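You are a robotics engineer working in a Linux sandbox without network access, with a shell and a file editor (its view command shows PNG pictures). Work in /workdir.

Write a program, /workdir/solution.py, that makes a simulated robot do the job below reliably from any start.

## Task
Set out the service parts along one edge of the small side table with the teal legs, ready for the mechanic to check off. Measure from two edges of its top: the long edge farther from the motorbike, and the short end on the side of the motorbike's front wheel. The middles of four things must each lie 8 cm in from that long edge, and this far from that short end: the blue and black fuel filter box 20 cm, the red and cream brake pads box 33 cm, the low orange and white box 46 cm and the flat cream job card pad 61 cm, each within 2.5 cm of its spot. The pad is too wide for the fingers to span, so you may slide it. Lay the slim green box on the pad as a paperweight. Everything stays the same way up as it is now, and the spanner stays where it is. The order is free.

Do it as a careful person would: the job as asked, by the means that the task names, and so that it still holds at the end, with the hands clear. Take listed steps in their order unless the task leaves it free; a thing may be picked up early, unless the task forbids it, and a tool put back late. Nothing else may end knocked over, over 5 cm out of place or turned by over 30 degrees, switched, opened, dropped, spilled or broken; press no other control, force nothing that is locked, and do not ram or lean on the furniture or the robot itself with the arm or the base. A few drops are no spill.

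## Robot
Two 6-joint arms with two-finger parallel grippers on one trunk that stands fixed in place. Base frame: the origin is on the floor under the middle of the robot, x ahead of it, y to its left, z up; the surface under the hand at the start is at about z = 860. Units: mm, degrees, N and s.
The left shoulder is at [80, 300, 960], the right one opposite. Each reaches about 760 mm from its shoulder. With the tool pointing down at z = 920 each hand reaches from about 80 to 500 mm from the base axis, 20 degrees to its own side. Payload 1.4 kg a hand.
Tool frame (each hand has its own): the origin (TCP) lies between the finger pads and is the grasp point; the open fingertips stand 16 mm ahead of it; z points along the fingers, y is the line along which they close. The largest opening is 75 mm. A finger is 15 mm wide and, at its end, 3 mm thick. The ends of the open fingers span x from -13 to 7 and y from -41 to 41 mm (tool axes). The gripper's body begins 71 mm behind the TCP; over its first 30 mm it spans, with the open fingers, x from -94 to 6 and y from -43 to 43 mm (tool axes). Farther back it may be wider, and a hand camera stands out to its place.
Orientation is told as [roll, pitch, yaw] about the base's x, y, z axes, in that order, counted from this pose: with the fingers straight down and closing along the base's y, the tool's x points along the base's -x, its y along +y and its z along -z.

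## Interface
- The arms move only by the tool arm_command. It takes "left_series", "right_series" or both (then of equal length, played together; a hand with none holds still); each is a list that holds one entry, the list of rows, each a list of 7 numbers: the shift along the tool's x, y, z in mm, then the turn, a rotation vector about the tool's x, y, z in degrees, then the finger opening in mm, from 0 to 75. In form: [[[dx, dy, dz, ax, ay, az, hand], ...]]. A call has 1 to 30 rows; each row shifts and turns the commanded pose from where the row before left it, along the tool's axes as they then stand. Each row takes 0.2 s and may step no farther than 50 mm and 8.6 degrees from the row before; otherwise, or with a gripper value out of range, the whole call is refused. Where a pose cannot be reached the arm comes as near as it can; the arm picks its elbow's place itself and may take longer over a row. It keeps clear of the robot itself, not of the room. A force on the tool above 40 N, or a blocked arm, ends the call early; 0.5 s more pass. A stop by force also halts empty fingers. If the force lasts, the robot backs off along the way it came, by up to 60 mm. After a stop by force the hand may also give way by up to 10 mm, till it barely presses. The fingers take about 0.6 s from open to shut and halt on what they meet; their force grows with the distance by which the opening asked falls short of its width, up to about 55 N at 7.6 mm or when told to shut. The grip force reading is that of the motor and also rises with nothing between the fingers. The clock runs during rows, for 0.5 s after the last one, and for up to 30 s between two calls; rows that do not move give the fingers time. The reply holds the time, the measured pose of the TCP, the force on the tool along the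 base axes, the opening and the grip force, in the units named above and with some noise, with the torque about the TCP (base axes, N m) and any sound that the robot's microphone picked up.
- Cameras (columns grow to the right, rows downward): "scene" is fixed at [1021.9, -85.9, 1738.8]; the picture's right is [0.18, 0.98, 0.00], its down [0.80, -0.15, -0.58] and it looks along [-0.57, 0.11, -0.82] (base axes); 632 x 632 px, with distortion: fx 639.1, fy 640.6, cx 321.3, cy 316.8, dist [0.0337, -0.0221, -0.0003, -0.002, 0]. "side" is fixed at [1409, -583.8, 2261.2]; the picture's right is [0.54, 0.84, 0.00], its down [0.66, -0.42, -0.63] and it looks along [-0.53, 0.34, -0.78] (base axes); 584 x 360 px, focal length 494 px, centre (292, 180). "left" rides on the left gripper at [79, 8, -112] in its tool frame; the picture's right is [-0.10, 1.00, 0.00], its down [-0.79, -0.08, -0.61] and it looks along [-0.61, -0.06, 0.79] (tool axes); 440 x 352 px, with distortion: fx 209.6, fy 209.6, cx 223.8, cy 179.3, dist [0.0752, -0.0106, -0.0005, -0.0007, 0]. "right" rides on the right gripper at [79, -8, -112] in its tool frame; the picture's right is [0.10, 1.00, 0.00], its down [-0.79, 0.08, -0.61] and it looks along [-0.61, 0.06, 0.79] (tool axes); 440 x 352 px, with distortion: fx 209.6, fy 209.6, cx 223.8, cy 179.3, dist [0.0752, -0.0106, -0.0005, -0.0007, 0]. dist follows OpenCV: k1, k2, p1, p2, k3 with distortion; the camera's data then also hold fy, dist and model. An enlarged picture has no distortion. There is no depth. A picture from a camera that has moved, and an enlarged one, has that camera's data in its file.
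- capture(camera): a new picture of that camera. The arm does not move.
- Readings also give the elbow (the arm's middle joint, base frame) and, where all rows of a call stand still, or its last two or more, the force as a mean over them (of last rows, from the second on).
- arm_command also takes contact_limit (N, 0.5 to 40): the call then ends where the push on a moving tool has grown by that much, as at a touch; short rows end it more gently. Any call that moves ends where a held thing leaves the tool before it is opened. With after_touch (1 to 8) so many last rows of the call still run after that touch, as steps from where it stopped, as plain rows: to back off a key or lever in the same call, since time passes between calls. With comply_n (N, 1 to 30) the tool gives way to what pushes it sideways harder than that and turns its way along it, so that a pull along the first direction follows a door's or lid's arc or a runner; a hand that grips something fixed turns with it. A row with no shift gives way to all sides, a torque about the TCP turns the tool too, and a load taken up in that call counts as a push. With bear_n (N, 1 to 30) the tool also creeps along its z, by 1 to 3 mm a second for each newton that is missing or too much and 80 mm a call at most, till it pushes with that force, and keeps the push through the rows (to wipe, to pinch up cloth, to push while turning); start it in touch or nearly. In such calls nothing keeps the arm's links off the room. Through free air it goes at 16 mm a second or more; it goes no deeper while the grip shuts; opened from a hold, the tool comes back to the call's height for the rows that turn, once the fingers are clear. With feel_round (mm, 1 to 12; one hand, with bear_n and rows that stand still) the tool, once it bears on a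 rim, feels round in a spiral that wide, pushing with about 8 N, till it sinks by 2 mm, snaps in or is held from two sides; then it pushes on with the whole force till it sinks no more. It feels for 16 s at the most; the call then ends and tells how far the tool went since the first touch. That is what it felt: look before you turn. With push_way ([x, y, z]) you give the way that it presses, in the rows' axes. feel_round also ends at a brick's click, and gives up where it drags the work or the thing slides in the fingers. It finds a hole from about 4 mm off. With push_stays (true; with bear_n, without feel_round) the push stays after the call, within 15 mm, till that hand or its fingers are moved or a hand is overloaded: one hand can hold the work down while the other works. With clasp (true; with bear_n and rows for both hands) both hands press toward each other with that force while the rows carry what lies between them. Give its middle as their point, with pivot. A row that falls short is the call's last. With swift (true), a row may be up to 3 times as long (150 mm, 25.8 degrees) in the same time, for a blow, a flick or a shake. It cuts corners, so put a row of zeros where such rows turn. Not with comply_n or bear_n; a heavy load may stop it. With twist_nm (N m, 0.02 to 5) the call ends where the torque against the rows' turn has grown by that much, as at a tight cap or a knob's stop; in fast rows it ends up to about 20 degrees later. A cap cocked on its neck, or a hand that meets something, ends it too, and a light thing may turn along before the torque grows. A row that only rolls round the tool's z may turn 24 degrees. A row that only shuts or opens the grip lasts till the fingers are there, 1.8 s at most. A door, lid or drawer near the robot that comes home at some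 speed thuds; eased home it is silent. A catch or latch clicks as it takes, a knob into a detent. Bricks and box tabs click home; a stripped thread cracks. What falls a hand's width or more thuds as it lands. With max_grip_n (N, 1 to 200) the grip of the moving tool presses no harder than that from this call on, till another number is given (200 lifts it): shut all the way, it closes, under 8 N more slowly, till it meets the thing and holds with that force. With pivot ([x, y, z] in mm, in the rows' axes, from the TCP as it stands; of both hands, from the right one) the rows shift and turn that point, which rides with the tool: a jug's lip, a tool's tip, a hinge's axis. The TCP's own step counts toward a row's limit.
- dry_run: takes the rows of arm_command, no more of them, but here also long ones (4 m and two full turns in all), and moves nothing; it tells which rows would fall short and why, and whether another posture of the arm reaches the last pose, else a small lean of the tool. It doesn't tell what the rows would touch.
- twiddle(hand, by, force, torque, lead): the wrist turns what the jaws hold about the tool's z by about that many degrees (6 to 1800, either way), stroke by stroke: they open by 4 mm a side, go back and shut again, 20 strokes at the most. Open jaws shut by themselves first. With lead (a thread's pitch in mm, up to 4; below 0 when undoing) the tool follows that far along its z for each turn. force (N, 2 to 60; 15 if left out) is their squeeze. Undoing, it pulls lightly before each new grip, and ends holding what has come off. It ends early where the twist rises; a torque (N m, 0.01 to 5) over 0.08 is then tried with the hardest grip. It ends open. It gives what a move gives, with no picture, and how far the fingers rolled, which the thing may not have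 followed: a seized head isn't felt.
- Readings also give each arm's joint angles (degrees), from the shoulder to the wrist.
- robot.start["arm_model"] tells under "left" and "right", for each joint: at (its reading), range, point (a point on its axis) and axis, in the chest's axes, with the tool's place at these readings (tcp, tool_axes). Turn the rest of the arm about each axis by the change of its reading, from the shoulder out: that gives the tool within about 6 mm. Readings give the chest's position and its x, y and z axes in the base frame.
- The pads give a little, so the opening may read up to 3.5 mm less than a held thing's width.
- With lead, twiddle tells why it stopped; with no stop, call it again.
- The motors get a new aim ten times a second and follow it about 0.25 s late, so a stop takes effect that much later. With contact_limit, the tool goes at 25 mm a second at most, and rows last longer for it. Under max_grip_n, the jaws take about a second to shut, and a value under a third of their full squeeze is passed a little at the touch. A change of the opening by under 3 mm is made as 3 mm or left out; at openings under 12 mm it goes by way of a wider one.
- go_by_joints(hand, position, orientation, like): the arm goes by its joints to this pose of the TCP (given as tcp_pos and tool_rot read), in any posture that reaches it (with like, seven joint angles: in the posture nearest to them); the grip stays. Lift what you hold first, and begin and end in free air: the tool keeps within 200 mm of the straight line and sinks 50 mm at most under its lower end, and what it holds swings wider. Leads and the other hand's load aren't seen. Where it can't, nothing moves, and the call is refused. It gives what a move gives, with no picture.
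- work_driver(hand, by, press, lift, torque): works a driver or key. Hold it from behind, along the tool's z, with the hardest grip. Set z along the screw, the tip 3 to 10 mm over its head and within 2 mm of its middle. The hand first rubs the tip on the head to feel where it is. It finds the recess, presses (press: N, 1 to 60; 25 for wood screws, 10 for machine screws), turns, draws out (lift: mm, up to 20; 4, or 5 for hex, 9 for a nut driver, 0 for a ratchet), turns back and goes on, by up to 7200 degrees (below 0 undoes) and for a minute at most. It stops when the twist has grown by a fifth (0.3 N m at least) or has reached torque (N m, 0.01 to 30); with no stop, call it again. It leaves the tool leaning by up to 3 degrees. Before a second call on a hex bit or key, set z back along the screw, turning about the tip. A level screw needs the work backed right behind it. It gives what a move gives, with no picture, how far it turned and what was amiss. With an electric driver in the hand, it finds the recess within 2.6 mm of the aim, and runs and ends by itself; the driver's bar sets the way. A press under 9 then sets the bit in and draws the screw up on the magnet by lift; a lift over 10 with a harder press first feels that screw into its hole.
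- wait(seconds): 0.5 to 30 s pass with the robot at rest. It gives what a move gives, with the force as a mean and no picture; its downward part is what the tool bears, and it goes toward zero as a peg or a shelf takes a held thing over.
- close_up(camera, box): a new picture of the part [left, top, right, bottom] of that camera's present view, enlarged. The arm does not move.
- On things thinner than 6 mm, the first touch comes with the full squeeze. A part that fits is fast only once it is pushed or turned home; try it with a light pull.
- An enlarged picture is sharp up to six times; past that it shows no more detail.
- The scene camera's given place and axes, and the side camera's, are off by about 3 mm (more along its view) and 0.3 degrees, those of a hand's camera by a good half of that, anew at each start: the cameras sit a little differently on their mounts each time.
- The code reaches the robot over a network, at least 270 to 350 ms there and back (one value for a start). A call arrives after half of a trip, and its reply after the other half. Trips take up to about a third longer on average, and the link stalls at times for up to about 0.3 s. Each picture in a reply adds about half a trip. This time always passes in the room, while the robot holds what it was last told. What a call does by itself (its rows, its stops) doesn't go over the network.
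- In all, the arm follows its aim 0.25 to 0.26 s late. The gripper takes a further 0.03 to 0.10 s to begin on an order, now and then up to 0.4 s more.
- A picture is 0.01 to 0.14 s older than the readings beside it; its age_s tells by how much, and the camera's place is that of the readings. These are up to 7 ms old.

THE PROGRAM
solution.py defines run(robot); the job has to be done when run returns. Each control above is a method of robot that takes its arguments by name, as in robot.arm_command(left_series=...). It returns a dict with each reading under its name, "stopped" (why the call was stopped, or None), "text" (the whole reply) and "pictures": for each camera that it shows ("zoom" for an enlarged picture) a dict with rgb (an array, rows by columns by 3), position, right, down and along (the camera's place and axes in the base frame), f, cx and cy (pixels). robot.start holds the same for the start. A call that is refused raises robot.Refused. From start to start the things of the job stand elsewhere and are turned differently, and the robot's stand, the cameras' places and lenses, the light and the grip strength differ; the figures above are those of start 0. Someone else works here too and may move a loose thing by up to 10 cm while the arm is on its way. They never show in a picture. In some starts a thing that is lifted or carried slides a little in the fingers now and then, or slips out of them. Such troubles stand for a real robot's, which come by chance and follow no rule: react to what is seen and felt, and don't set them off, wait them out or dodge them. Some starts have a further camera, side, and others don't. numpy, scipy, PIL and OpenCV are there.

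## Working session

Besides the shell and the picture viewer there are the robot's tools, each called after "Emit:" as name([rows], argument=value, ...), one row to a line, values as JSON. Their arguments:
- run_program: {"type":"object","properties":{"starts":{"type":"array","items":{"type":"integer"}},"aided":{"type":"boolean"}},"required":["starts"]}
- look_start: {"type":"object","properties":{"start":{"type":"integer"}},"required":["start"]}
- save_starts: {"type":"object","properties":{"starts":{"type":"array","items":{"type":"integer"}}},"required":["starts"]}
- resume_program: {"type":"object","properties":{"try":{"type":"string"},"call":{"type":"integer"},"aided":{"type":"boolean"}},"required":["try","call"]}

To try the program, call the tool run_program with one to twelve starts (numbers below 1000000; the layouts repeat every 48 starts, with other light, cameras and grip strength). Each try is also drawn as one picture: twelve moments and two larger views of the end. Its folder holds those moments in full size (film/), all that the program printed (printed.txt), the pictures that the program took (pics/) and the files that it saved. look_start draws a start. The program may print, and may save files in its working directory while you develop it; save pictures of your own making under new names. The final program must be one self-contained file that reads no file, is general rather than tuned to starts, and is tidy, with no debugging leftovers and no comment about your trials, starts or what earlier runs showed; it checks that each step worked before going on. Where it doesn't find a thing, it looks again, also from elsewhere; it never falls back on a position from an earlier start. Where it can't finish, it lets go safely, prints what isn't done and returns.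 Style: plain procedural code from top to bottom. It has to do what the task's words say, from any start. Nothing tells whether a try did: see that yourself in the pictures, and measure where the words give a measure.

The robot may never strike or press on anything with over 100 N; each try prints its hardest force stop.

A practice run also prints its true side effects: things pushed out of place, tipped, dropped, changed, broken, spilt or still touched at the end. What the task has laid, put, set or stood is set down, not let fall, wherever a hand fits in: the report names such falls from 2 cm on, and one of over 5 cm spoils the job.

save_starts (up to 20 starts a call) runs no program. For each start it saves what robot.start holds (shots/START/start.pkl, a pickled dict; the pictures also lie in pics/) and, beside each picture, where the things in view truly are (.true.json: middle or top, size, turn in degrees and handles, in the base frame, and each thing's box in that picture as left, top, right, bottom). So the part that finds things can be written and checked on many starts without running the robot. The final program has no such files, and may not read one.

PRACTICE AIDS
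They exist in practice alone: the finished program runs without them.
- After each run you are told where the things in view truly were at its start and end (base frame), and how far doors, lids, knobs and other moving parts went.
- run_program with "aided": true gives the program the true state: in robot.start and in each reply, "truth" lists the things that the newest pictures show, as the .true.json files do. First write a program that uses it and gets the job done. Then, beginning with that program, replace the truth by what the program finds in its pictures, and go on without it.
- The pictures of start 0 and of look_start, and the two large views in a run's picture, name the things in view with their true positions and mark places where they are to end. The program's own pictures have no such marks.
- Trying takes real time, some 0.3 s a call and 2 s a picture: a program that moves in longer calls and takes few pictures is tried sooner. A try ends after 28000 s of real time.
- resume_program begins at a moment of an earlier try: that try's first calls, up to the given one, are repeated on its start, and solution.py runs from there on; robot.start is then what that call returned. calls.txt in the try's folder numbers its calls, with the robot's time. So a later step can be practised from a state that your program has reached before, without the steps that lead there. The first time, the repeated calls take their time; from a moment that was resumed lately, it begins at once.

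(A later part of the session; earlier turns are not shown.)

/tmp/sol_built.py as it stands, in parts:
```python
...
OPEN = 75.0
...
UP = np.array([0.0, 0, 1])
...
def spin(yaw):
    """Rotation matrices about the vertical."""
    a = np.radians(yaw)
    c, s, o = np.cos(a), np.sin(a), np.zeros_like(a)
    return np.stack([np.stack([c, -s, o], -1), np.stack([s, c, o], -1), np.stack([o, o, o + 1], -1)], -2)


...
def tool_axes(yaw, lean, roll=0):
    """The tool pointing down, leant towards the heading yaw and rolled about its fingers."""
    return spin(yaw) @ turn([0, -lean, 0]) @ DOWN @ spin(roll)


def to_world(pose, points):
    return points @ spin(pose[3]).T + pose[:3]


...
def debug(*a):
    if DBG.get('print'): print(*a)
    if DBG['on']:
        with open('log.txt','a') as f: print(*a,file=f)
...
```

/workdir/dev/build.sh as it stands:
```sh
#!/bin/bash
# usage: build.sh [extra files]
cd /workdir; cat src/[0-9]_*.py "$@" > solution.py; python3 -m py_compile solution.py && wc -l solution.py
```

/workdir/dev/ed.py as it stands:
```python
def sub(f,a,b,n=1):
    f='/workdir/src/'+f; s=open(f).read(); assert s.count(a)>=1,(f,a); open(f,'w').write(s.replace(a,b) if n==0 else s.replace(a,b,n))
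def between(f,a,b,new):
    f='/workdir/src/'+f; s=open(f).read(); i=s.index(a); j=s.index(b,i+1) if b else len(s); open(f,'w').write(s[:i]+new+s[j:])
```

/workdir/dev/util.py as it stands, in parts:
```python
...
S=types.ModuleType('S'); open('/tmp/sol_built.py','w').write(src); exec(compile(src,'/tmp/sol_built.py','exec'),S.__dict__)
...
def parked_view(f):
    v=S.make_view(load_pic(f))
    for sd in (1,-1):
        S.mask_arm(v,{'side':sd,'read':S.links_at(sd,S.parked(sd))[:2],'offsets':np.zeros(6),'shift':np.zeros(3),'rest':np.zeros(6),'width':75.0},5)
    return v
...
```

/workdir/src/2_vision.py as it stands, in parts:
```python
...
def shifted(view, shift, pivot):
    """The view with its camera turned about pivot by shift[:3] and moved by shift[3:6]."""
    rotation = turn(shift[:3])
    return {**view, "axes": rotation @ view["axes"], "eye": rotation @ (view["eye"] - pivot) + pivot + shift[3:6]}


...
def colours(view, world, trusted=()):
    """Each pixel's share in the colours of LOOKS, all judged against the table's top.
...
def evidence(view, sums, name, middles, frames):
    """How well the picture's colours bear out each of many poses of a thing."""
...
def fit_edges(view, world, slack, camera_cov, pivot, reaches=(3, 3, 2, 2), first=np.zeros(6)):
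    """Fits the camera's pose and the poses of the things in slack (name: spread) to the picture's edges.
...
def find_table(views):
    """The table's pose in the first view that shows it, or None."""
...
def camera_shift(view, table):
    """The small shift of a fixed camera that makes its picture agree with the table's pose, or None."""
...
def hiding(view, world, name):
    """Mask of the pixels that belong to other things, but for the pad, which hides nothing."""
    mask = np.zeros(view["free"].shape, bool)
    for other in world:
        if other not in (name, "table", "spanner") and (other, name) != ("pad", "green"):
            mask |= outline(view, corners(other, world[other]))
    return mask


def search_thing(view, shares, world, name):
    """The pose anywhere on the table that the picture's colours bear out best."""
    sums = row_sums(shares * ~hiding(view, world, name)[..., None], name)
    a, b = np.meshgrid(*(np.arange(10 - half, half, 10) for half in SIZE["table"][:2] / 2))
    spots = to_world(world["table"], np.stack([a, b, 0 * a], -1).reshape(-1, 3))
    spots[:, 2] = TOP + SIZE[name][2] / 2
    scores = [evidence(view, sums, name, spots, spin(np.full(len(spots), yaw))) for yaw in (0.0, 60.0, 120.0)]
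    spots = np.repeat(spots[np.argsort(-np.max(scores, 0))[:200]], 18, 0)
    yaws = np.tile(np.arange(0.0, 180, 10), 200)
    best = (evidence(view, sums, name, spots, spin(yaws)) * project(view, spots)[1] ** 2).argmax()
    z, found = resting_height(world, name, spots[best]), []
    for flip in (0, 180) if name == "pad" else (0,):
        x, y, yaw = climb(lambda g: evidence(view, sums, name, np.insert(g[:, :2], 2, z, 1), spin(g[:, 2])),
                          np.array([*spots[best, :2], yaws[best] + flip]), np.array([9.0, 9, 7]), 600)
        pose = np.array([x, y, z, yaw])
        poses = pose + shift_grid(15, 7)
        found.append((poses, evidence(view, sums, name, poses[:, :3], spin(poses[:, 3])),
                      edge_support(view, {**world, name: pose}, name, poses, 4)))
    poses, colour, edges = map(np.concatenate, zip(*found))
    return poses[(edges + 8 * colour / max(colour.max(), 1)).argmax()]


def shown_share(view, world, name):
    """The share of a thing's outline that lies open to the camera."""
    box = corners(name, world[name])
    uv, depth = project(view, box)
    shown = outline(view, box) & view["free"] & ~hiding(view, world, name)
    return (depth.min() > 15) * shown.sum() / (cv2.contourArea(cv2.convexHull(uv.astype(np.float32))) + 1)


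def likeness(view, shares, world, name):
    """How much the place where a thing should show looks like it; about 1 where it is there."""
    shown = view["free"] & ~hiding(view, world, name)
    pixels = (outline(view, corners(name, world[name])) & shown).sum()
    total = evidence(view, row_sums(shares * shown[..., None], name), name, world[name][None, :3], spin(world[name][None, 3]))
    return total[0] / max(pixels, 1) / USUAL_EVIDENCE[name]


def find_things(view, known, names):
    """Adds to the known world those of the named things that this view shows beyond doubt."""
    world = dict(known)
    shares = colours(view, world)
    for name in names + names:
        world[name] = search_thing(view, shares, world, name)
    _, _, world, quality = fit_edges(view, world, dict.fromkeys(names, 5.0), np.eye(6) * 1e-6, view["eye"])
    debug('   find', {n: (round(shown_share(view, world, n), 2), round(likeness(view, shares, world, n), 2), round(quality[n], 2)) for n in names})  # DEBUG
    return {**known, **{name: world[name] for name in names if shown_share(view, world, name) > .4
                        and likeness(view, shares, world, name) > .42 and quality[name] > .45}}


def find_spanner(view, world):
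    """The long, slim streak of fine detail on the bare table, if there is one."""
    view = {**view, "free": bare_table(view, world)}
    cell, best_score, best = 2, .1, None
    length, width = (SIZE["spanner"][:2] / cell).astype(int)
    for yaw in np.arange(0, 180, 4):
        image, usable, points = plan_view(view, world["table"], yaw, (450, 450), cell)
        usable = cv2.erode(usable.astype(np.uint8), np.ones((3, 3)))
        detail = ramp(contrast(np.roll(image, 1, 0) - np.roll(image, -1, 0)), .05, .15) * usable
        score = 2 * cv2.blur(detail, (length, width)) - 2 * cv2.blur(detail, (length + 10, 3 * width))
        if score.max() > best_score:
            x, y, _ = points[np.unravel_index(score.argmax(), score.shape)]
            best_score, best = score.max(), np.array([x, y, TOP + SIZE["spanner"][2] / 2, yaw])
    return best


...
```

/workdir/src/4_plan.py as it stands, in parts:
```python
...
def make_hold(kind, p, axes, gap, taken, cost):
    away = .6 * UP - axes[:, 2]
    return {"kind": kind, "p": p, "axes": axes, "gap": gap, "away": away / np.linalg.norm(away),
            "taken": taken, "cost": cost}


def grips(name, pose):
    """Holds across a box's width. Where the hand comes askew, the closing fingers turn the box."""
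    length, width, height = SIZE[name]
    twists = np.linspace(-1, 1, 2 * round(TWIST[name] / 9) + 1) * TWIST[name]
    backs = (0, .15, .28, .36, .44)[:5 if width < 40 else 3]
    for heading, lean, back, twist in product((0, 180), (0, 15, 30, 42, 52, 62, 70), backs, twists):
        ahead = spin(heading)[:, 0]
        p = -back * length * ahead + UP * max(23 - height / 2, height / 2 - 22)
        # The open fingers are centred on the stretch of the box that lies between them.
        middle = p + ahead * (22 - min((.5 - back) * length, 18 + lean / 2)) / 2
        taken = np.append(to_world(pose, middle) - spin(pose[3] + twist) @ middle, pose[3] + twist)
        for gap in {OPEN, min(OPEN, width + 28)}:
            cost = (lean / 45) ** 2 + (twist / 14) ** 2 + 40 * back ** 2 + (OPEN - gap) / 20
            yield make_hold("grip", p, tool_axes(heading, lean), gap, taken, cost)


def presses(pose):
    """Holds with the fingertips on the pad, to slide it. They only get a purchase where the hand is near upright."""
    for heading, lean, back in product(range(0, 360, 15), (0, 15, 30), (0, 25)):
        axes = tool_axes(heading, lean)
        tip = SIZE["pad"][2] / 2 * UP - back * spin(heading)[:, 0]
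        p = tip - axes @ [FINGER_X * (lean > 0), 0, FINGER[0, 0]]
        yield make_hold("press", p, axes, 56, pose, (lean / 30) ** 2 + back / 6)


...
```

Emit:
run_program(starts=[39,12,33,17,32,52,59,62], aided=true)

```text
start 39: the program ran to its end; ended at 318 s after 184 calls; force stops 0; side effects: none; picture: runs/018_start39/film.png
truly, at the start (base frame, mm): job card pad middle [451.0, 15.0, 864.0], turned -90.0 degrees; side table top top [550.0, 50.0, 860.0], turned 90.0 degrees; jet kit box middle [619.0, 61.0, 875.0], turned -31.0 degrees; spark plug box middle [678.0, 234.0, 873.0], turned -23.0 degrees; fuel filter box middle [437.0, -98.0, 885.0], turned 0.0 degrees; brake pads box middle [582.0, -199.0, 902.0], turned -90.0 degrees; 12 mm spanner middle [710.0, 4.0, 863.0], turned -90.0 degrees
truly, at the end (base frame, mm): job card pad middle [424.0, 258.0, 864.0], turned -90.0 degrees; side table top top [550.0, 50.0, 860.0], turned 90.0 degrees; jet kit box middle [416.0, 110.0, 875.0], turned 0.0 degrees; spark plug box middle [423.0, 256.0, 882.0], turned 0.0 degrees; fuel filter box middle [416.0, -151.0, 885.0], turned 0.0 degrees; brake pads box middle [410.0, -21.0, 902.0], turned -90.0 degrees
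All parts are set out.

start 12: the program ran to its end; ended at 339 s after 195 calls; force stops 0; side effects: none; picture: runs/018_start12/film.png
truly, at the start (base frame, mm): job card pad middle [476.0, 53.0, 864.0], turned -90.0 degrees; side table top top [550.0, 50.0, 860.0], turned 90.0 degrees; jet kit box middle [601.0, 14.0, 875.0], turned 112.0 degrees; spark plug box middle [656.0, 279.0, 873.0], turned 7.0 degrees; fuel filter box middle [480.0, -113.0, 885.0], turned 0.0 degrees; brake pads box middle [502.0, -248.0, 902.0], turned -90.0 degrees; 12 mm spanner middle [710.0, 18.0, 863.0], turned -90.0 degrees
truly, at the end (base frame, mm): job card pad middle [413.0, 258.0, 864.0], turned -90.0 degrees; side table top top [550.0, 50.0, 860.0], turned 90.0 degrees; jet kit box middle [413.0, 106.0, 875.0], turned 180.0 degrees; spark plug box middle [413.0, 256.0, 882.0], turned 0.0 degrees; fuel filter box middle [414.0, -152.0, 885.0], turned 89.0 degrees; brake pads box middle [414.0, -19.0, 902.0], turned -89.0 degrees
Trying again: the green box is not where it was
All parts are set out.

start 33: the program ran to its end; ended at 440 s after 242 calls; force stops 0; side effects: none; picture: runs/018_start33/film.png
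truly, at the start (base frame, mm): job card pad middle [537.0, -47.0, 864.0], turned -90.0 degrees; side table top top [550.0, 0.0, 860.0], turned 90.0 degrees; jet kit box middle [650.0, -70.0, 875.0], turned 95.0 degrees; spark plug box middle [612.0, 116.0, 873.0], turned -63.0 degrees; fuel filter box middle [490.0, -254.0, 885.0], turned 0.0 degrees; brake pads box middle [712.0, -328.0, 902.0], turned -90.0 degrees; 12 mm spanner middle [710.0, -122.0, 863.0], turned -90.0 degrees
truly, at the end (base frame, mm): job card pad middle [412.0, 204.0, 864.0], turned -89.0 degrees; side table top top [550.0, 0.0, 860.0], turned 90.0 degrees; jet kit box middle [409.0, 53.0, 875.0], turned -180.0 degrees; spark plug box middle [410.0, 205.0, 882.0], turned -1.0 degrees; fuel filter box middle [417.0, -203.0, 885.0], turned -1.0 degrees; brake pads box middle [416.0, -74.0, 902.0], turned -1.0 degrees
All parts are set out.

start 17: the program ran to its end; ended at 211 s after 120 calls; force stops 0; side effects: none; picture: runs/018_start17/film.png
truly, at the start (base frame, mm): job card pad middle [567.0, 161.0, 864.0], turned -135.0 degrees; side table top top [636.0, 0.0, 860.0], turned 45.0 degrees; jet kit box middle [680.0, -77.0, 875.0], turned -140.0 degrees; spark plug box middle [740.0, 23.0, 873.0], turned -138.0 degrees; fuel filter box middle [468.0, -92.0, 885.0], turned -45.0 degrees; brake pads box middle [431.0, -218.0, 902.0], turned -135.0 degrees; 12 mm spanner middle [721.0, -142.0, 863.0], turned -135.0 degrees
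truly, at the end (base frame, mm): job card pad middle [567.0, 161.0, 864.0], turned -135.0 degrees; side table top top [636.0, 0.0, 860.0], turned 45.0 degrees; jet kit box middle [605.0, -1.0, 875.0], turned -135.0 degrees; spark plug box middle [740.0, 23.0, 873.0], turned -138.0 degrees; fuel filter box middle [406.0, -47.0, 885.0], turned -45.0 degrees; brake pads box middle [490.0, 50.0, 902.0], turned -136.0 degrees
Not done: the job card pad is not in its place; the green box is not in its place; the orange and white box is not in its place

start 32: the program ran to its end; ended at 327 s after 186 calls; force stops 0; side effects: none; picture: runs/018_start32/film.png
truly, at the start (base frame, mm): job card pad middle [415.0, 193.0, 864.0], turned -90.0 degrees; side table top top [550.0, 50.0, 860.0], turned 90.0 degrees; jet kit box middle [616.0, 191.0, 875.0], turned -74.0 degrees; spark plug box middle [668.0, 337.0, 873.0], turned -140.0 degrees; fuel filter box middle [489.0, 15.0, 885.0], turned 0.0 degrees; brake pads box middle [690.0, -38.0, 902.0], turned -90.0 degrees; 12 mm spanner middle [710.0, 134.0, 863.0], turned -90.0 degrees
truly, at the end (base frame, mm): job card pad middle [415.0, 259.0, 864.0], turned -90.0 degrees; side table top top [550.0, 50.0, 860.0], turned 90.0 degrees; jet kit box middle [414.0, 103.0, 875.0], turned -2.0 degrees; spark plug box middle [418.0, 259.0, 882.0], turned 179.0 degrees; fuel filter box middle [415.0, -151.0, 885.0], turned 0.0 degrees; brake pads box middle [415.0, -24.0, 902.0], turned -179.0 degrees
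All parts are set out.

start 52: the program ran to its end; ended at 984 s after 549 calls; force stops 0; side effects: none; picture: runs/018_start52/film.png
truly, at the start (base frame, mm): job card pad middle [419.0, 214.0, 864.0], turned -90.0 degrees; side table top top [550.0, 150.0, 860.0], turned 90.0 degrees; jet kit box middle [651.0, 356.0, 875.0], turned 83.0 degrees; spark plug box middle [558.0, 426.0, 873.0], turned 175.0 degrees; fuel filter box middle [602.0, 241.0, 885.0], turned 0.0 degrees; brake pads box middle [687.0, 125.0, 902.0], turned -90.0 degrees; 12 mm spanner middle [710.0, 300.0, 863.0], turned -90.0 degrees
truly, at the end (base frame, mm): job card pad middle [413.0, 362.0, 864.0], turned -89.0 degrees; side table top top [550.0, 150.0, 860.0], turned 90.0 degrees; jet kit box middle [419.0, 208.0, 875.0], turned -1.0 degrees; spark plug box middle [415.0, 447.0, 873.0], turned 179.0 degrees; fuel filter box middle [416.0, -51.0, 885.0], turned 0.0 degrees; brake pads box middle [419.0, 76.0, 902.0], turned 1.0 degrees
Trying again: the green box is not where it was
Trying again: the green box is not where it was
Trying again: the left arm stopped: stopped in row 5 (left hand): the held thing left the tool; the commanded pose is now the measured one
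Not done: the green box is not in its place

start 59: the program ran to its end; ended at 383 s after 203 calls; force stops 0; side effects: none; picture: runs/018_start59/film.png
truly, at the start (base frame, mm): job card pad middle [339.0, 93.0, 864.0], turned -90.0 degrees; side table top top [500.0, 0.0, 860.0], turned 90.0 degrees; jet kit box middle [513.0, 215.0, 875.0], turned 83.0 degrees; spark plug box middle [613.0, 234.0, 873.0], turned 49.0 degrees; fuel filter box middle [427.0, -110.0, 885.0], turned 0.0 degrees; brake pads box middle [645.0, -126.0, 902.0], turned -90.0 degrees; 12 mm spanner middle [660.0, 40.0, 863.0], turned -90.0 degrees
truly, at the end (base frame, mm): job card pad middle [365.0, 197.0, 864.0], turned -90.0 degrees; side table top top [500.0, 0.0, 860.0], turned 90.0 degrees; jet kit box middle [366.0, 56.0, 875.0], turned 90.0 degrees; spark plug box middle [368.0, 196.0, 882.0], turned -90.0 degrees; fuel filter box middle [364.0, -204.0, 885.0], turned -1.0 degrees; brake pads box middle [372.0, -70.0, 902.0], turned -180.0 degrees
All parts are set out.

start 62: the program ran to its end; ended at 390 s after 230 calls; force stops 0; side effects: none; picture: runs/018_start62/film.png
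truly, at the start (base frame, mm): job card pad middle [394.0, 100.0, 864.0], turned -90.0 degrees; side table top top [550.0, 50.0, 860.0], turned 90.0 degrees; jet kit box middle [577.0, -7.0, 875.0], turned 51.0 degrees; spark plug box middle [626.0, 121.0, 873.0], turned 18.0 degrees; fuel filter box middle [491.0, -108.0, 885.0], turned 0.0 degrees; brake pads box middle [680.0, -276.0, 902.0], turned -90.0 degrees; 12 mm spanner middle [710.0, -23.0, 863.0], turned -90.0 degrees
truly, at the end (base frame, mm): job card pad middle [413.0, 262.0, 864.0], turned -89.0 degrees; side table top top [550.0, 50.0, 860.0], turned 90.0 degrees; jet kit box middle [415.0, 114.0, 875.0], turned 84.0 degrees; spark plug box middle [417.0, 266.0, 882.0], turned 1.0 degrees; fuel filter box middle [413.0, -148.0, 885.0], turned 0.0 degrees; brake pads box middle [416.0, -20.0, 902.0], turned -180.0 degrees
All parts are set out.
```

```bash
cd /workdir && grep -E "^world|^MOVE|stopped|FAIL" runs/018_start52/log.txt | sed -E "s/array//g; s/'//g; s/, spanner.*//; s/\.0//g" | cut -c1-190; grep -n -E "^MOVE green" runs/018_start52/log.txt | cut -c1-30
```

```text
world {green: ([551., 422.,  -6.]), fuel: ([595., 238.,   0.]), pad: ([413., 210.,  90.]), brake: ([680., 122.,  89.]), jet: ([643., 351.,  83.])
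MOVE pad press left lean 15 twist 0 p [-1.9 -1.1 21.6] gap 56 cost 1.1 route [[413, 210, 864, 90], [407, 358, 864, 90]] t 30
world {green: ([551., 422.,  -6.]), fuel: ([595., 238.,  -0.]), pad: ([406., 354.,  90.]), brake: ([681., 123.,  89.]), jet: ([643., 351.,  83.])
MOVE green grip left lean 42 twist 0 p [ 0.  0. 10.] gap 75 cost 2.5 route [[551, 422, 902, -6], [406, 354, 902, 360]] t 84.4
world {green: ([411., 353.,   0.]), fuel: ([595., 238.,   0.]), pad: ([410., 355.,  90.]), brake: ([681., 123.,  89.]), jet: ([642., 351.,  84.])
MOVE jet hook left lean 42 twist 0 p [ -0.  -42.1  21.2] gap 48 cost 7.1 route [[642, 351, 875, 84], [632, 353, 875, 84], [622, 354, 875, 84], [612, 355, 875, 84], [602, 356, 875, 83], [593,
world {green: ([411., 353.,   0.]), fuel: ([594., 237.,  -2.]), pad: ([410., 355.,  90.]), brake: ([681., 123.,  89.]), jet: ([537., 360.,  77.])
MOVE jet grip left lean 42 twist 0 p [0. 0. 8.] gap 75 cost 4 route [[537, 360, 895, 77], [443, 208, 895, 377], [407, 208, 895, 360]] t 189.6
world {green: ([411., 353.,  -0.]), fuel: ([594., 237.,  -2.]), pad: ([410., 355.,  90.]), brake: ([681., 123.,  89.]), jet: ([412., 205.,  -0.])
MOVE fuel grip left lean 30 twist 0 p [0. 0. 3.] gap 75 cost 2.2 route [[594, 237, 905, -2], [407, -52, 905, 360]] t 252.7
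world {green: ([411., 353.,   0.]), fuel: ([410., -54.,  -1.]), pad: ([410., 355.,  90.]), brake: ([681., 123.,  89.]), jet: ([412., 205.,  -0.])
MOVE brake grip left lean 70 twist 27 p [ 0.   0.  20.5] gap 75 cost 8.6 route [[687, 124, 922, 116], [563, 73, 922, 176], [407, 78, 922, 180]] t 313.4
world {fuel: ([410., -54.,  -1.]), pad: ([391., 123.,   2.]), jet: ([412., 204.,  -0.])
MOVE green grip left lean 0 twist 0 p [ 0.  0. 10.] gap 75 cost 4.4 route [[404, 354, 902, 1], [397, 478, 902, 360]] t 385.2
world {green: ([406., 476.,  -2.]), fuel: ([410., -54.,  -1.]), pad: ([409., 360.,  90.]), brake: ([412.,  74.,   0.]), jet: ([412., 205.,  -0.])
MOVE green grip left lean 42 twist 0 p [ 0.  0. 10.] gap 54 cost 3.6 route [[406, 476, 902, -2], [409, 360, 902, 360]] t 440.4
world {fuel: ([410., -54.,  -1.]), pad: ([391., 123.,   3.]), jet: ([412., 204.,  -0.])
MOVE green grip left lean 0 twist 0 p [ 0.  0. 10.] gap 75 cost 5.5 route [[408, 363, 902, 0], [397, 448, 902, 360]] t 492.5
world {green: ([407., 446.,  -2.]), fuel: ([410., -54.,  -1.]), pad: ([411., 345.,  92.]), brake: ([412.,  74.,   0.]), jet: ([412., 205.,  -0.])
MOVE pad press left lean 0 twist 0 p [ 0.   0.  20.5] gap 56 cost 4.2 route [[411, 345, 864, 92], [407, 358, 864, 92]] t 547.1
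world {green: ([407., 445.,  -1.]), fuel: ([410., -54.,  -1.]), pad: ([408., 353.,  92.]), brake: ([412.,  74.,   0.]), jet: ([412., 205.,  -0.])
MOVE green grip left lean 42 twist 20 p [-13.5   0.   10. ] gap 54 cost 18.6 route [[406, 451, 902, 19], [408, 353, 902, 360]] t 596.9
world {green: ([405., 369.,  -0.]), fuel: ([410., -54.,  -1.]), pad: ([391., 123.,   2.]), jet: ([412., 201.,  -2.])
MOVE green grip left lean 0 twist 0 p [ 0.  0. 10.] gap 75 cost 5.4 route [[405, 369, 902, -0], [397, 448, 902, 360]] t 648.5
world {green: ([413., 362.,   0.]), fuel: ([410., -54.,  -1.]), pad: ([391., 123.,   2.]), jet: ([412., 206.,  -1.])
MOVE green grip left lean 42 twist 0 p [ 0.  0. 10.] gap 75 cost 4.7 route [[413, 362, 902, 0], [397, 478, 902, 360]] t 676.5
world {green: ([397., 476.,  -0.]), fuel: ([410., -54.,  -1.]), pad: ([409., 354.,  91.]), brake: ([412.,  74.,   0.]), jet: ([412., 205.,  -0.])
MOVE green grip left lean 0 twist 0 p [ 0.  0. 10.] gap 75 cost 2.8 route [[397, 476, 902, -0], [409, 354, 902, 360]] t 728.7
world {green: ([409., 367.,  -1.]), fuel: ([410., -54.,  -1.]), pad: ([392., 123.,   3.])
MOVE green grip left lean 42 twist 0 p [ 0.  0. 10.] gap 75 cost 4.6 route [[409, 367, 902, -1], [397, 478, 902, 360]] t 783.8
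world {green: ([412., 359.,   0.]), fuel: ([410., -54.,  -1.]), pad: ([391., 123.,   2.])
MOVE green grip left lean 0 twist -20 p [ 0.  0. 10.] gap 75 cost 6.7 route [[412, 360, 902, -20], [397, 478, 902, 360]] t 819.6
world {green: ([396., 474.,  -2.]), fuel: ([410., -54.,  -1.]), pad: ([410., 346.,  91.]), brake: ([412.,  74.,   1.]), jet: ([412., 205.,  -0.])
MOVE pad press left lean 0 twist 0 p [ 0.   0.  20.5] gap 56 cost 0.4 route [[410, 346, 864, 91], [407, 358, 864, 91]] t 878
world {green: ([396., 474.,  -2.]), fuel: ([410., -54.,  -1.]), pad: ([406., 357.,  90.]), brake: ([412.,  74.,   0.]), jet: ([412., 205.,  -0.])
MOVE green grip left lean 42 twist 0 p [ 0.  0. 10.] gap 75 cost 3.3 route [[396, 474, 902, -2], [406, 357, 902, 360]] t 931.2
stopped in row 5 (left hand): the held thing left the tool; the commanded pose is now the measured one
world {green: ([408., 442.,  -1.]), fuel: ([410., -54.,  -1.]), pad: ([406., 357.,  91.]), brake: ([412.,  74.,   0.]), jet: ([412., 205.,  -0.])
28:MOVE green grip left lean 4
119:MOVE green grip left lean 
141:MOVE green grip left lean 
162:MOVE green grip left lean 
204:MOVE green grip left lean 
224:MOVE green grip left lean 
255:MOVE green grip left lean 
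277:MOVE green grip left lean 
298:MOVE green grip left lean 
329:MOVE green grip left lean 
371:MOVE green grip left lean 
```

View /workdir/runs/018_start52/film.png

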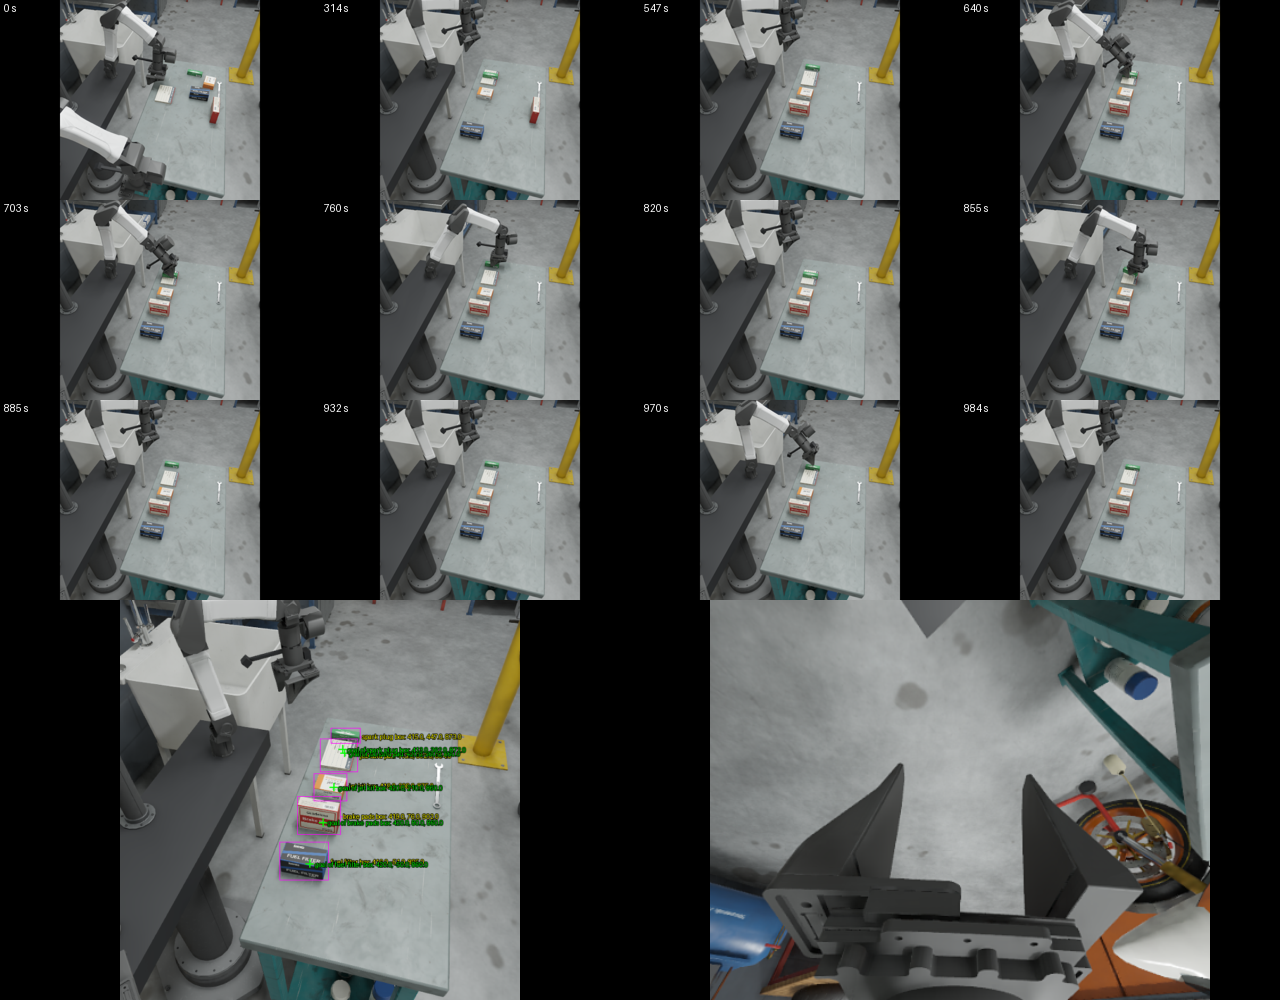

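```bash
cd /workdir && cat > /tmp/ed3.py <<'E'
import sys; sys.path.insert(0,'dev')
from ed import *
sub('2_vision.py','''    """Mask of the pixels that belong to other things, but for the pad, which hides nothing."""''','''    """Mask of the pixels that belong to other things. The pad does not hide the box that may lie on it."""''')
sub('2_vision.py','''    scores = [evidence(view, sums, name, spots, spin''','''    rough = sums[:3] + [0 * sums[0]]  # The pad's header would be drawn to anything red.
    scores = [evidence(view, rough, name, spots, spin''')
sub('2_vision.py','best = (evidence(view, sums, name, spots, spin(yaws))','best = (evidence(view, rough, name, spots, spin(yaws))')
between('2_vision.py','def find_things','def find_spanner','''def find_things(view, known, names):
    """Adds to the known world those of the named things that this view shows beyond doubt."""
    shares, best = colours(view, known), {}
    for order in (names, names[::-1]):
        world = dict(known)
        for name in order + order:
            world[name] = search_thing(view, shares, world, name)
        _, _, world, quality = fit_edges(view, world, dict.fromkeys(names, 5.0), np.eye(6) * 1e-6, view["eye"])
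        debug('   find', {n: (round(shown_share(view, world, n), 2), round(likeness(view, shares, world, n), 2), round(quality[n], 2)) for n in names})  # DEBUG
        found = {name: world[name] for name in names if shown_share(view, world, name) > .4
                 and likeness(view, shares, world, name) > .42 and quality[name] > .45}
        best = max(best, found, key=len)
        if len(best) == len(names):
            break
    return {**known, **best}


''')
between('4_plan.py','    for heading, lean, back, twist in product','def presses','''    rises = (0, 7) if height < 40 else (0,)
    for heading, lean, back, twist, rise in product((0, 180), (0, 15, 30, 42, 52, 62, 70), backs, twists, rises):
        ahead = spin(heading)[:, 0]
        p = -back * length * ahead + UP * (max(23 - height / 2, height / 2 - 22) + rise)
        # The open fingers are centred on the stretch of the box that lies between them.
        middle = p + ahead * (22 - min((.5 - back) * length, 18 + lean / 2)) / 2
        taken = np.append(to_world(pose, middle) - spin(pose[3] + twist) @ middle, pose[3] + twist)
        for gap in {OPEN, min(OPEN, width + 28)}:
            cost = (lean / 45) ** 2 + (twist / 14) ** 2 + 40 * back ** 2 + (OPEN - gap) / 20 + rise
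            yield make_hold("grip", p, tool_axes(heading, lean), gap, taken, cost)


''')
E
python3 /tmp/ed3.py && dev/build.sh; cat dev/p1.py; cat > dev/v6.py <<'E'
from util import *
import re
# every survey picture of the runs, against the logged world
k=int(sys.argv[1]); runs=sorted(sum([glob.glob(f'/workdir/runs/{p}_start*') for p in sys.argv[2:]],[]))[k::2]
for r in runs:
    fs=sorted(glob.glob(r+'/pics/*_scene.png')); v=parked_view(fs[1]); table=S.find_table([v]); shift=S.camera_shift(v,table); out=[]
    for f in [fs[2],fs[-1]]:
        v=parked_view(f); v=S.shifted(v,shift,v['eye']); W=S.find_things(v,{'table':table},list(S.TITLE))
        out.append((len(W),W['pad'][[0,1,3]].round().tolist() if 'pad' in W else None))
    print(r[14:],out,flush=True)
E
cd dev; ls ../runs/018_start52/pics | grep scene.png | tr '\n' ' '; python3 - <<'E'
from util import *
r='/workdir/runs/018_start52'
fs=sorted(glob.glob(r+'/pics/*_scene.png')); v=parked_view(fs[1]); table=S.find_table([v]); shift=S.camera_shift(v,table)
import re
calls=[l.split() for l in open(r+'/calls.txt')]
for f in fs[30:60]:
    v=parked_view(f); v=S.shifted(v,shift,v['eye']); W=S.find_things(v,{'table':table},list(S.TITLE)); print(f[-13:],{n:p[[0,1,3]].round().tolist() for n,p in W.items() if n!='table'},flush=True)
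E
```

```text
1509 solution.py
from util import *
def arms(): return [{'hand':h,'side':sd,'offsets':np.zeros(6),'shift':np.zeros(3),'failed':[]} for h,sd in S.SIDE.items()]
def spots_of(W): return {n:S.to_world(W['table'],np.array([d-400.,126,0]))[:2] for n,d in S.FROM_END.items()}
def describe(m):
    h=m['hold']; lean=np.degrees(np.arccos(-h['axes'][2,2]))
    return f"{m['name']}{dict(grip='',press='~',hook='^')[h['kind']]}:{m['arm']['hand'][0]} l{lean:.0f}"+(f" t{m['tw']:.0f}" if abs(m['tw'])>1 else '')+(f" b{-h['p'][0]:.0f}" if abs(h['p'][0])>5 else '')+f" c{m['cost']:.0f}"+(f" z{m['lift']:.0f}" if m['lift']>32 else '')+('' if m['final'] else ' STAGE'+str(m['goal'][[0,1,3]].round()))
def simulate(W,verbose=False):
    W=dict(W); sp=spots_of(W); A=arms(); out=[]; moves=[]
    for k in range(14):
        todo=S.still_to_do(W,sp,dict.fromkeys(S.TITLE,0))
        if not todo: return True,out,moves
        m=S.choose_move(A,W,sp,todo)
        if not m: return False,out+['STUCK '+str(todo)],moves+[(dict(W),None)]
        n=m['name']; m['tw']=m['hold']['taken'][3]-W[n][3]; m['lift']=m['route'][0][2]-W[n][2]; moves.append((dict(W),m))
        W[n]=m['goal']; m['final']=n not in S.still_to_do(W,sp,dict.fromkeys(S.TITLE,0)); out.append(describe(m))
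    return False,out,moves
def full_world(s):
    W=world_of(load(s)[1])
    if 'spanner' not in W: W['spanner']=np.append(S.to_world(W['table'],np.array([100.,-170,22.5])),W['table'][3])
    if s==38: W['spanner'][1]-=200
    return W
if __name__=='__main__':
    for s in ([int(a) for a in sys.argv[1].split(',')] if ',' in sys.argv[1] else starts()[int(sys.argv[1])::2]):
        t=time.time(); ok,out,_=simulate(full_world(s)); print(s,'OK' if ok else 'FAIL',' | '.join(out),f'{time.time()-t:.0f}s',flush=True)
000_scene.png 009_scene.png 015_scene.png 016_scene.png 021_scene.png 037_scene.png 044_scene.png 049_scene.png 050_scene.png 055_scene.png 066_scene.png 067_scene.png 070_scene.png 076_scene.png 084_scene.png 088_scene.png 089_scene.png 094_scene.png 108_scene.png 112_scene.png 117_scene.png 118_scene.png 123_scene.png 133_scene.png 134_scene.png 137_scene.png 144_scene.png 150_scene.png 153_scene.png 154_scene.png 158_scene.png 167_scene.png 168_scene.png 171_scene.png 178_scene.png 184_scene.png 188_scene.png 189_scene.png 193_scene.png 203_scene.png 204_scene.png 207_scene.png 215_scene.png 222_scene.png 226_scene.png 228_scene.png 232_scene.png 241_scene.png 242_scene.png 245_scene.png 249_scene.png 258_scene.png 261_scene.png 262_scene.png 266_scene.png 275_scene.png 276_scene.png 279_scene.png 282_scene.png 289_scene.png 292_scene.png 294_scene.png 298_scene.png 307_scene.png 308_scene.png 311_scene.png 315_scene.png 324_scene.png 327_scene.png 328_scene.png 332_scene.png 346_scene.png 351_scene.png 356_scene.png 357_scene.png 361_scene.png 369_scene.png 370_scene.png 374_scene.png 377_scene.png 383_scene.png 386_scene.png 388_scene.png 391_scene.png 394_scene.png 399_scene.png 403_scene.png 413_scene.png 414_scene.png 417_scene.png 420_scene.png 429_scene.png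 432_scene.png 433_scene.png 437_scene.png 446_scene.png 447_scene.png 449_scene.png 453_scene.png 460_scene.png 463_scene.png 465_scene.png 468_scene.png 471_scene.png 476_scene.png 480_scene.png 494_scene.png 495_scene.png 499_scene.png 503_scene.png 512_scene.png 515_scene.png 516_scene.png 520_scene.png 533_scene.png 539_scene.png 544_scene.png 545_scene.png 549_scene.png 558_scene.png 559_scene.png 562_scene.png 564_scene.png 568_scene.png 569_scene.png 158_scene.png {'green': [411.0, 353.0, 0.0], 'fuel': [595.0, 237.0, -3.0], 'pad': [410.0, 354.0, 90.0], 'brake': [681.0, 123.0, 89.0], 'jet': [412.0, 205.0, -0.0]}
167_scene.png {'green': [413.0, 352.0, 1.0], 'fuel': [594.0, 238.0, -1.0], 'pad': [409.0, 355.0, 90.0], 'brake': [681.0, 123.0, 89.0], 'jet': [412.0, 205.0, 1.0]}
168_scene.png {'green': [412.0, 353.0, 2.0], 'fuel': [594.0, 238.0, -2.0], 'pad': [409.0, 355.0, 90.0], 'brake': [681.0, 123.0, 89.0], 'jet': [413.0, 205.0, 0.0]}
171_scene.png {'green': [412.0, 353.0, 1.0], 'fuel': [594.0, 254.0, -1.0], 'pad': [410.0, 355.0, 90.0], 'brake': [681.0, 123.0, 89.0], 'jet': [413.0, 205.0, -0.0]}
178_scene.png {'green': [410.0, 363.0, 0.0], 'fuel': [406.0, -42.0, 179.0], 'pad': [410.0, 355.0, 90.0], 'brake': [681.0, 123.0, 89.0], 'jet': [412.0, 205.0, 0.0]}
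184_scene.png {'green': [410.0, 364.0, 0.0], 'fuel': [409.0, -50.0, -2.0], 'pad': [410.0, 355.0, 90.0], 'brake': [681.0, 123.0, 89.0], 'jet': [412.0, 205.0, 0.0]}
188_scene.png {'green': [409.0, 364.0, -0.0], 'fuel': [410.0, -54.0, -1.0], 'pad': [410.0, 355.0, 90.0], 'brake': [681.0, 123.0, 89.0], 'jet': [412.0, 205.0, -0.0]}
189_scene.png {'green': [410.0, 364.0, 0.0], 'fuel': [410.0, -54.0, -1.0], 'pad': [410.0, 355.0, 90.0], 'brake': [681.0, 123.0, 89.0], 'jet': [412.0, 205.0, 0.0]}
193_scene.png {'green': [410.0, 364.0, 0.0], 'fuel': [410.0, -54.0, -1.0], 'pad': [409.0, 354.0, 90.0], 'brake': [681.0, 123.0, 89.0], 'jet': [412.0, 205.0, -0.0]}
203_scene.png {'green': [411.0, 353.0, 0.0], 'fuel': [674.0, 268.0, 14.0], 'pad': [410.0, 354.0, 90.0], 'brake': [690.0, 121.0, 118.0], 'jet': [412.0, 205.0, -0.0]}
204_scene.png {'green': [411.0, 353.0, -0.0], 'fuel': [674.0, 267.0, 14.0], 'pad': [410.0, 354.0, 90.0], 'brake': [690.0, 120.0, 118.0], 'jet': [412.0, 205.0, 0.0]}
207_scene.png {'green': [411.0, 353.0, 0.0], 'fuel': [679.0, 290.0, 12.0], 'pad': [409.0, 354.0, 90.0], 'brake': [692.0, 134.0, 117.0], 'jet': [412.0, 205.0, 0.0]}
215_scene.png {'green': [410.0, 364.0, -0.0], 'fuel': [410.0, -54.0, -1.0], 'pad': [410.0, 355.0, 90.0], 'brake': [407.0, 92.0, 169.0], 'jet': [412.0, 205.0, -2.0]}
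222_scene.png {'green': [410.0, 364.0, -0.0], 'fuel': [409.0, -54.0, -1.0], 'pad': [410.0, 355.0, 90.0], 'brake': [411.0, 74.0, 181.0], 'jet': [412.0, 205.0, -0.0]}
226_scene.png {'green': [409.0, 364.0, 0.0], 'fuel': [410.0, -54.0, -1.0], 'pad': [410.0, 355.0, 90.0], 'brake': [412.0, 74.0, 0.0], 'jet': [412.0, 205.0, -0.0]}
228_scene.png {'green': [409.0, 364.0, 0.0], 'fuel': [410.0, -54.0, -1.0], 'pad': [410.0, 355.0, 90.0], 'brake': [412.0, 74.0, 0.0], 'jet': [412.0, 205.0, -0.0]}
232_scene.png {'green': [409.0, 363.0, 1.0], 'fuel': [410.0, -54.0, -1.0], 'pad': [409.0, 355.0, 90.0], 'brake': [411.0, 74.0, 1.0], 'jet': [412.0, 205.0, -0.0]}
241_scene.png {'green': [410.0, 361.0, 180.0], 'fuel': [440.0, 431.0, 7.0], 'pad': [410.0, 360.0, 90.0], 'brake': [412.0, 74.0, 0.0], 'jet': [412.0, 205.0, -0.0]}
242_scene.png {'green': [412.0, 351.0, 180.0], 'fuel': [439.0, 442.0, 4.0], 'pad': [410.0, 360.0, 90.0], 'brake': [411.0, 74.0, 0.0], 'jet': [412.0, 205.0, -0.0]}
245_scene.png {'green': [406.0, 382.0, -6.0], 'pad': [410.0, 360.0, 89.0], 'brake': [412.0, 74.0, 0.0], 'jet': [412.0, 205.0, -1.0]}
249_scene.png {'fuel': [410.0, -54.0, -1.0], 'pad': [410.0, 361.0, 90.0], 'brake': [412.0, 74.0, 0.0], 'jet': [412.0, 205.0, -0.0]}
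258_scene.png {'green': [405.0, 470.0, -13.0], 'fuel': [410.0, -54.0, -1.0], 'pad': [410.0, 360.0, 89.0], 'brake': [412.0, 74.0, 0.0], 'jet': [412.0, 205.0, -0.0]}
261_scene.png {'green': [406.0, 476.0, -2.0], 'fuel': [410.0, -54.0, -1.0], 'pad': [409.0, 360.0, 90.0], 'brake': [412.0, 74.0, 0.0], 'jet': [412.0, 205.0, -0.0]}
262_scene.png {'green': [406.0, 476.0, -2.0], 'fuel': [410.0, -54.0, -1.0], 'pad': [409.0, 360.0, 90.0], 'brake': [411.0, 74.0, 1.0], 'jet': [412.0, 205.0, -0.0]}
266_scene.png {'green': [406.0, 476.0, -2.0], 'fuel': [410.0, -54.0, -1.0], 'pad': [409.0, 360.0, 90.0], 'brake': [412.0, 74.0, 0.0], 'jet': [412.0, 205.0, -0.0]}
275_scene.png {'green': [406.0, 477.0, -2.0], 'fuel': [410.0, -54.0, -1.0], 'pad': [409.0, 360.0, 90.0], 'brake': [412.0, 74.0, 1.0], 'jet': [412.0, 205.0, -0.0]}
276_scene.png {'green': [406.0, 477.0, -2.0], 'fuel': [410.0, -54.0, -1.0], 'pad': [409.0, 360.0, 90.0], 'brake': [412.0, 73.0, 0.0], 'jet': [412.0, 205.0, 0.0]}
279_scene.png {'green': [398.0, 510.0, -1.0], 'fuel': [410.0, -54.0, -1.0], 'pad': [409.0, 360.0, 90.0], 'brake': [411.0, 74.0, 1.0], 'jet': [412.0, 205.0, -0.0]}
282_scene.png {'green': [406.0, 401.0, -1.0], 'fuel': [410.0, -54.0, -1.0], 'pad': [410.0, 360.0, 89.0], 'brake': [412.0, 74.0, 1.0], 'jet': [412.0, 205.0, -0.0]}
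289_scene.png {'green': [413.0, 371.0, 4.0], 'fuel': [410.0, -54.0, -1.0], 'pad': [413.0, 360.0, 89.0], 'brake': [412.0, 74.0, 0.0], 'jet': [412.0, 205.0, -0.0]}
```

```bash
cd /workdir/dev; (OMP_NUM_THREADS=1 timeout 570 python3 v6.py 0 015 016 017 018 > /tmp/o0 2>&1 & OMP_NUM_THREADS=1 timeout 570 python3 v6.py 1 015 016 017 018 > /tmp/o1 2>&1; wait); cat /tmp/o0 /tmp/o1 | sort
```

```text
015_start10 [(6, [333.0, 166.0, 90.0]), (6, [370.0, 218.0, 89.0])]
015_start11 [(6, [336.0, 97.0, 90.0]), (6, [360.0, 220.0, 90.0])]
015_start12 [(6, [476.0, 49.0, 90.0]), (6, [399.0, 255.0, 92.0])]
015_start13 [(6, [422.0, 203.0, 90.0]), (6, [418.0, 261.0, 91.0])]
015_start15 [(6, [408.0, 98.0, 90.0]), (6, [412.0, 366.0, 91.0])]
015_start33 [(6, [533.0, -52.0, 90.0]), (6, [399.0, 200.0, 91.0])]
015_start4 [(6, [425.0, 210.0, 90.0]), (6, [418.0, 350.0, 88.0])]
015_start9 [(6, [386.0, 227.0, 90.0]), (6, [359.0, 261.0, 90.0])]
016_start16 [(6, [449.0, -19.0, 90.0]), (6, [418.0, 270.0, 89.0])]
016_start18 [(6, [412.0, -2.0, 90.0]), (6, [418.0, 263.0, 92.0])]
016_start19 [(6, [341.0, 191.0, 91.0]), (6, [369.0, 205.0, 90.0])]
016_start20 [(6, [365.0, -184.0, 90.0]), (6, [354.0, 256.0, 90.0])]
016_start21 [(6, [398.0, 79.0, 90.0]), (6, [369.0, 206.0, 91.0])]
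016_start22 [(6, [386.0, 31.0, 90.0]), (6, [366.0, 258.0, 90.0])]
016_start23 [(6, [428.0, -80.0, 90.0]), (6, [406.0, 255.0, 90.0])]
016_start24 [(6, [389.0, 111.0, 90.0]), (6, [419.0, 258.0, 91.0])]
017_start25 [(6, [393.0, 134.0, 90.0]), (6, [420.0, 252.0, 89.0])]
017_start26 [(6, [449.0, -9.0, 90.0]), (6, [423.0, 216.0, 91.0])]
017_start27 [(6, [401.0, -57.0, 90.0]), (6, [420.0, 259.0, 91.0])]
017_start28 [(6, [401.0, 19.0, 90.0]), (6, [426.0, 267.0, 91.0])]
017_start29 [(6, [414.0, 13.0, 90.0]), (6, [415.0, 263.0, 90.0])]
017_start30 [(6, [415.0, 430.0, 90.0]), (6, [414.0, 357.0, 89.0])]
017_start31 [(6, [391.0, 92.0, 90.0]), (6, [420.0, 256.0, 91.0])]
017_start32 [(6, [419.0, 203.0, 90.0]), (6, [424.0, 266.0, 90.0])]
017_start34 [(6, [407.0, 69.0, 90.0]), (6, [430.0, 265.0, 90.0])]
017_start35 [(6, [403.0, 173.0, 90.0]), (6, [419.0, 220.0, 92.0])]
017_start37 [(6, [399.0, 95.0, 90.0]), (6, [381.0, 204.0, 90.0])]
017_start38 [(6, [404.0, -77.0, 90.0]), (6, [426.0, 258.0, 90.0])]
018_start12 [(6, [476.0, 49.0, 90.0]), (6, [412.0, 254.0, 90.0])]
018_start17 [(6, [570.0, 159.0, 45.0]), (6, [570.0, 159.0, 45.0])]
018_start32 [(6, [419.0, 203.0, 90.0]), (6, [420.0, 269.0, 90.0])]
018_start33 [(6, [533.0, -52.0, 90.0]), (6, [407.0, 200.0, 91.0])]
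018_start39 [(6, [448.0, 21.0, 90.0]), (6, [421.0, 264.0, 89.0])]
018_start52 [(6, [413.0, 210.0, 90.0]), (6, [406.0, 357.0, 90.0])]
018_start59 [(6, [342.0, 95.0, 90.0]), (6, [369.0, 197.0, 90.0])]
018_start62 [(6, [399.0, 104.0, 90.0]), (6, [418.0, 265.0, 91.0])]
```

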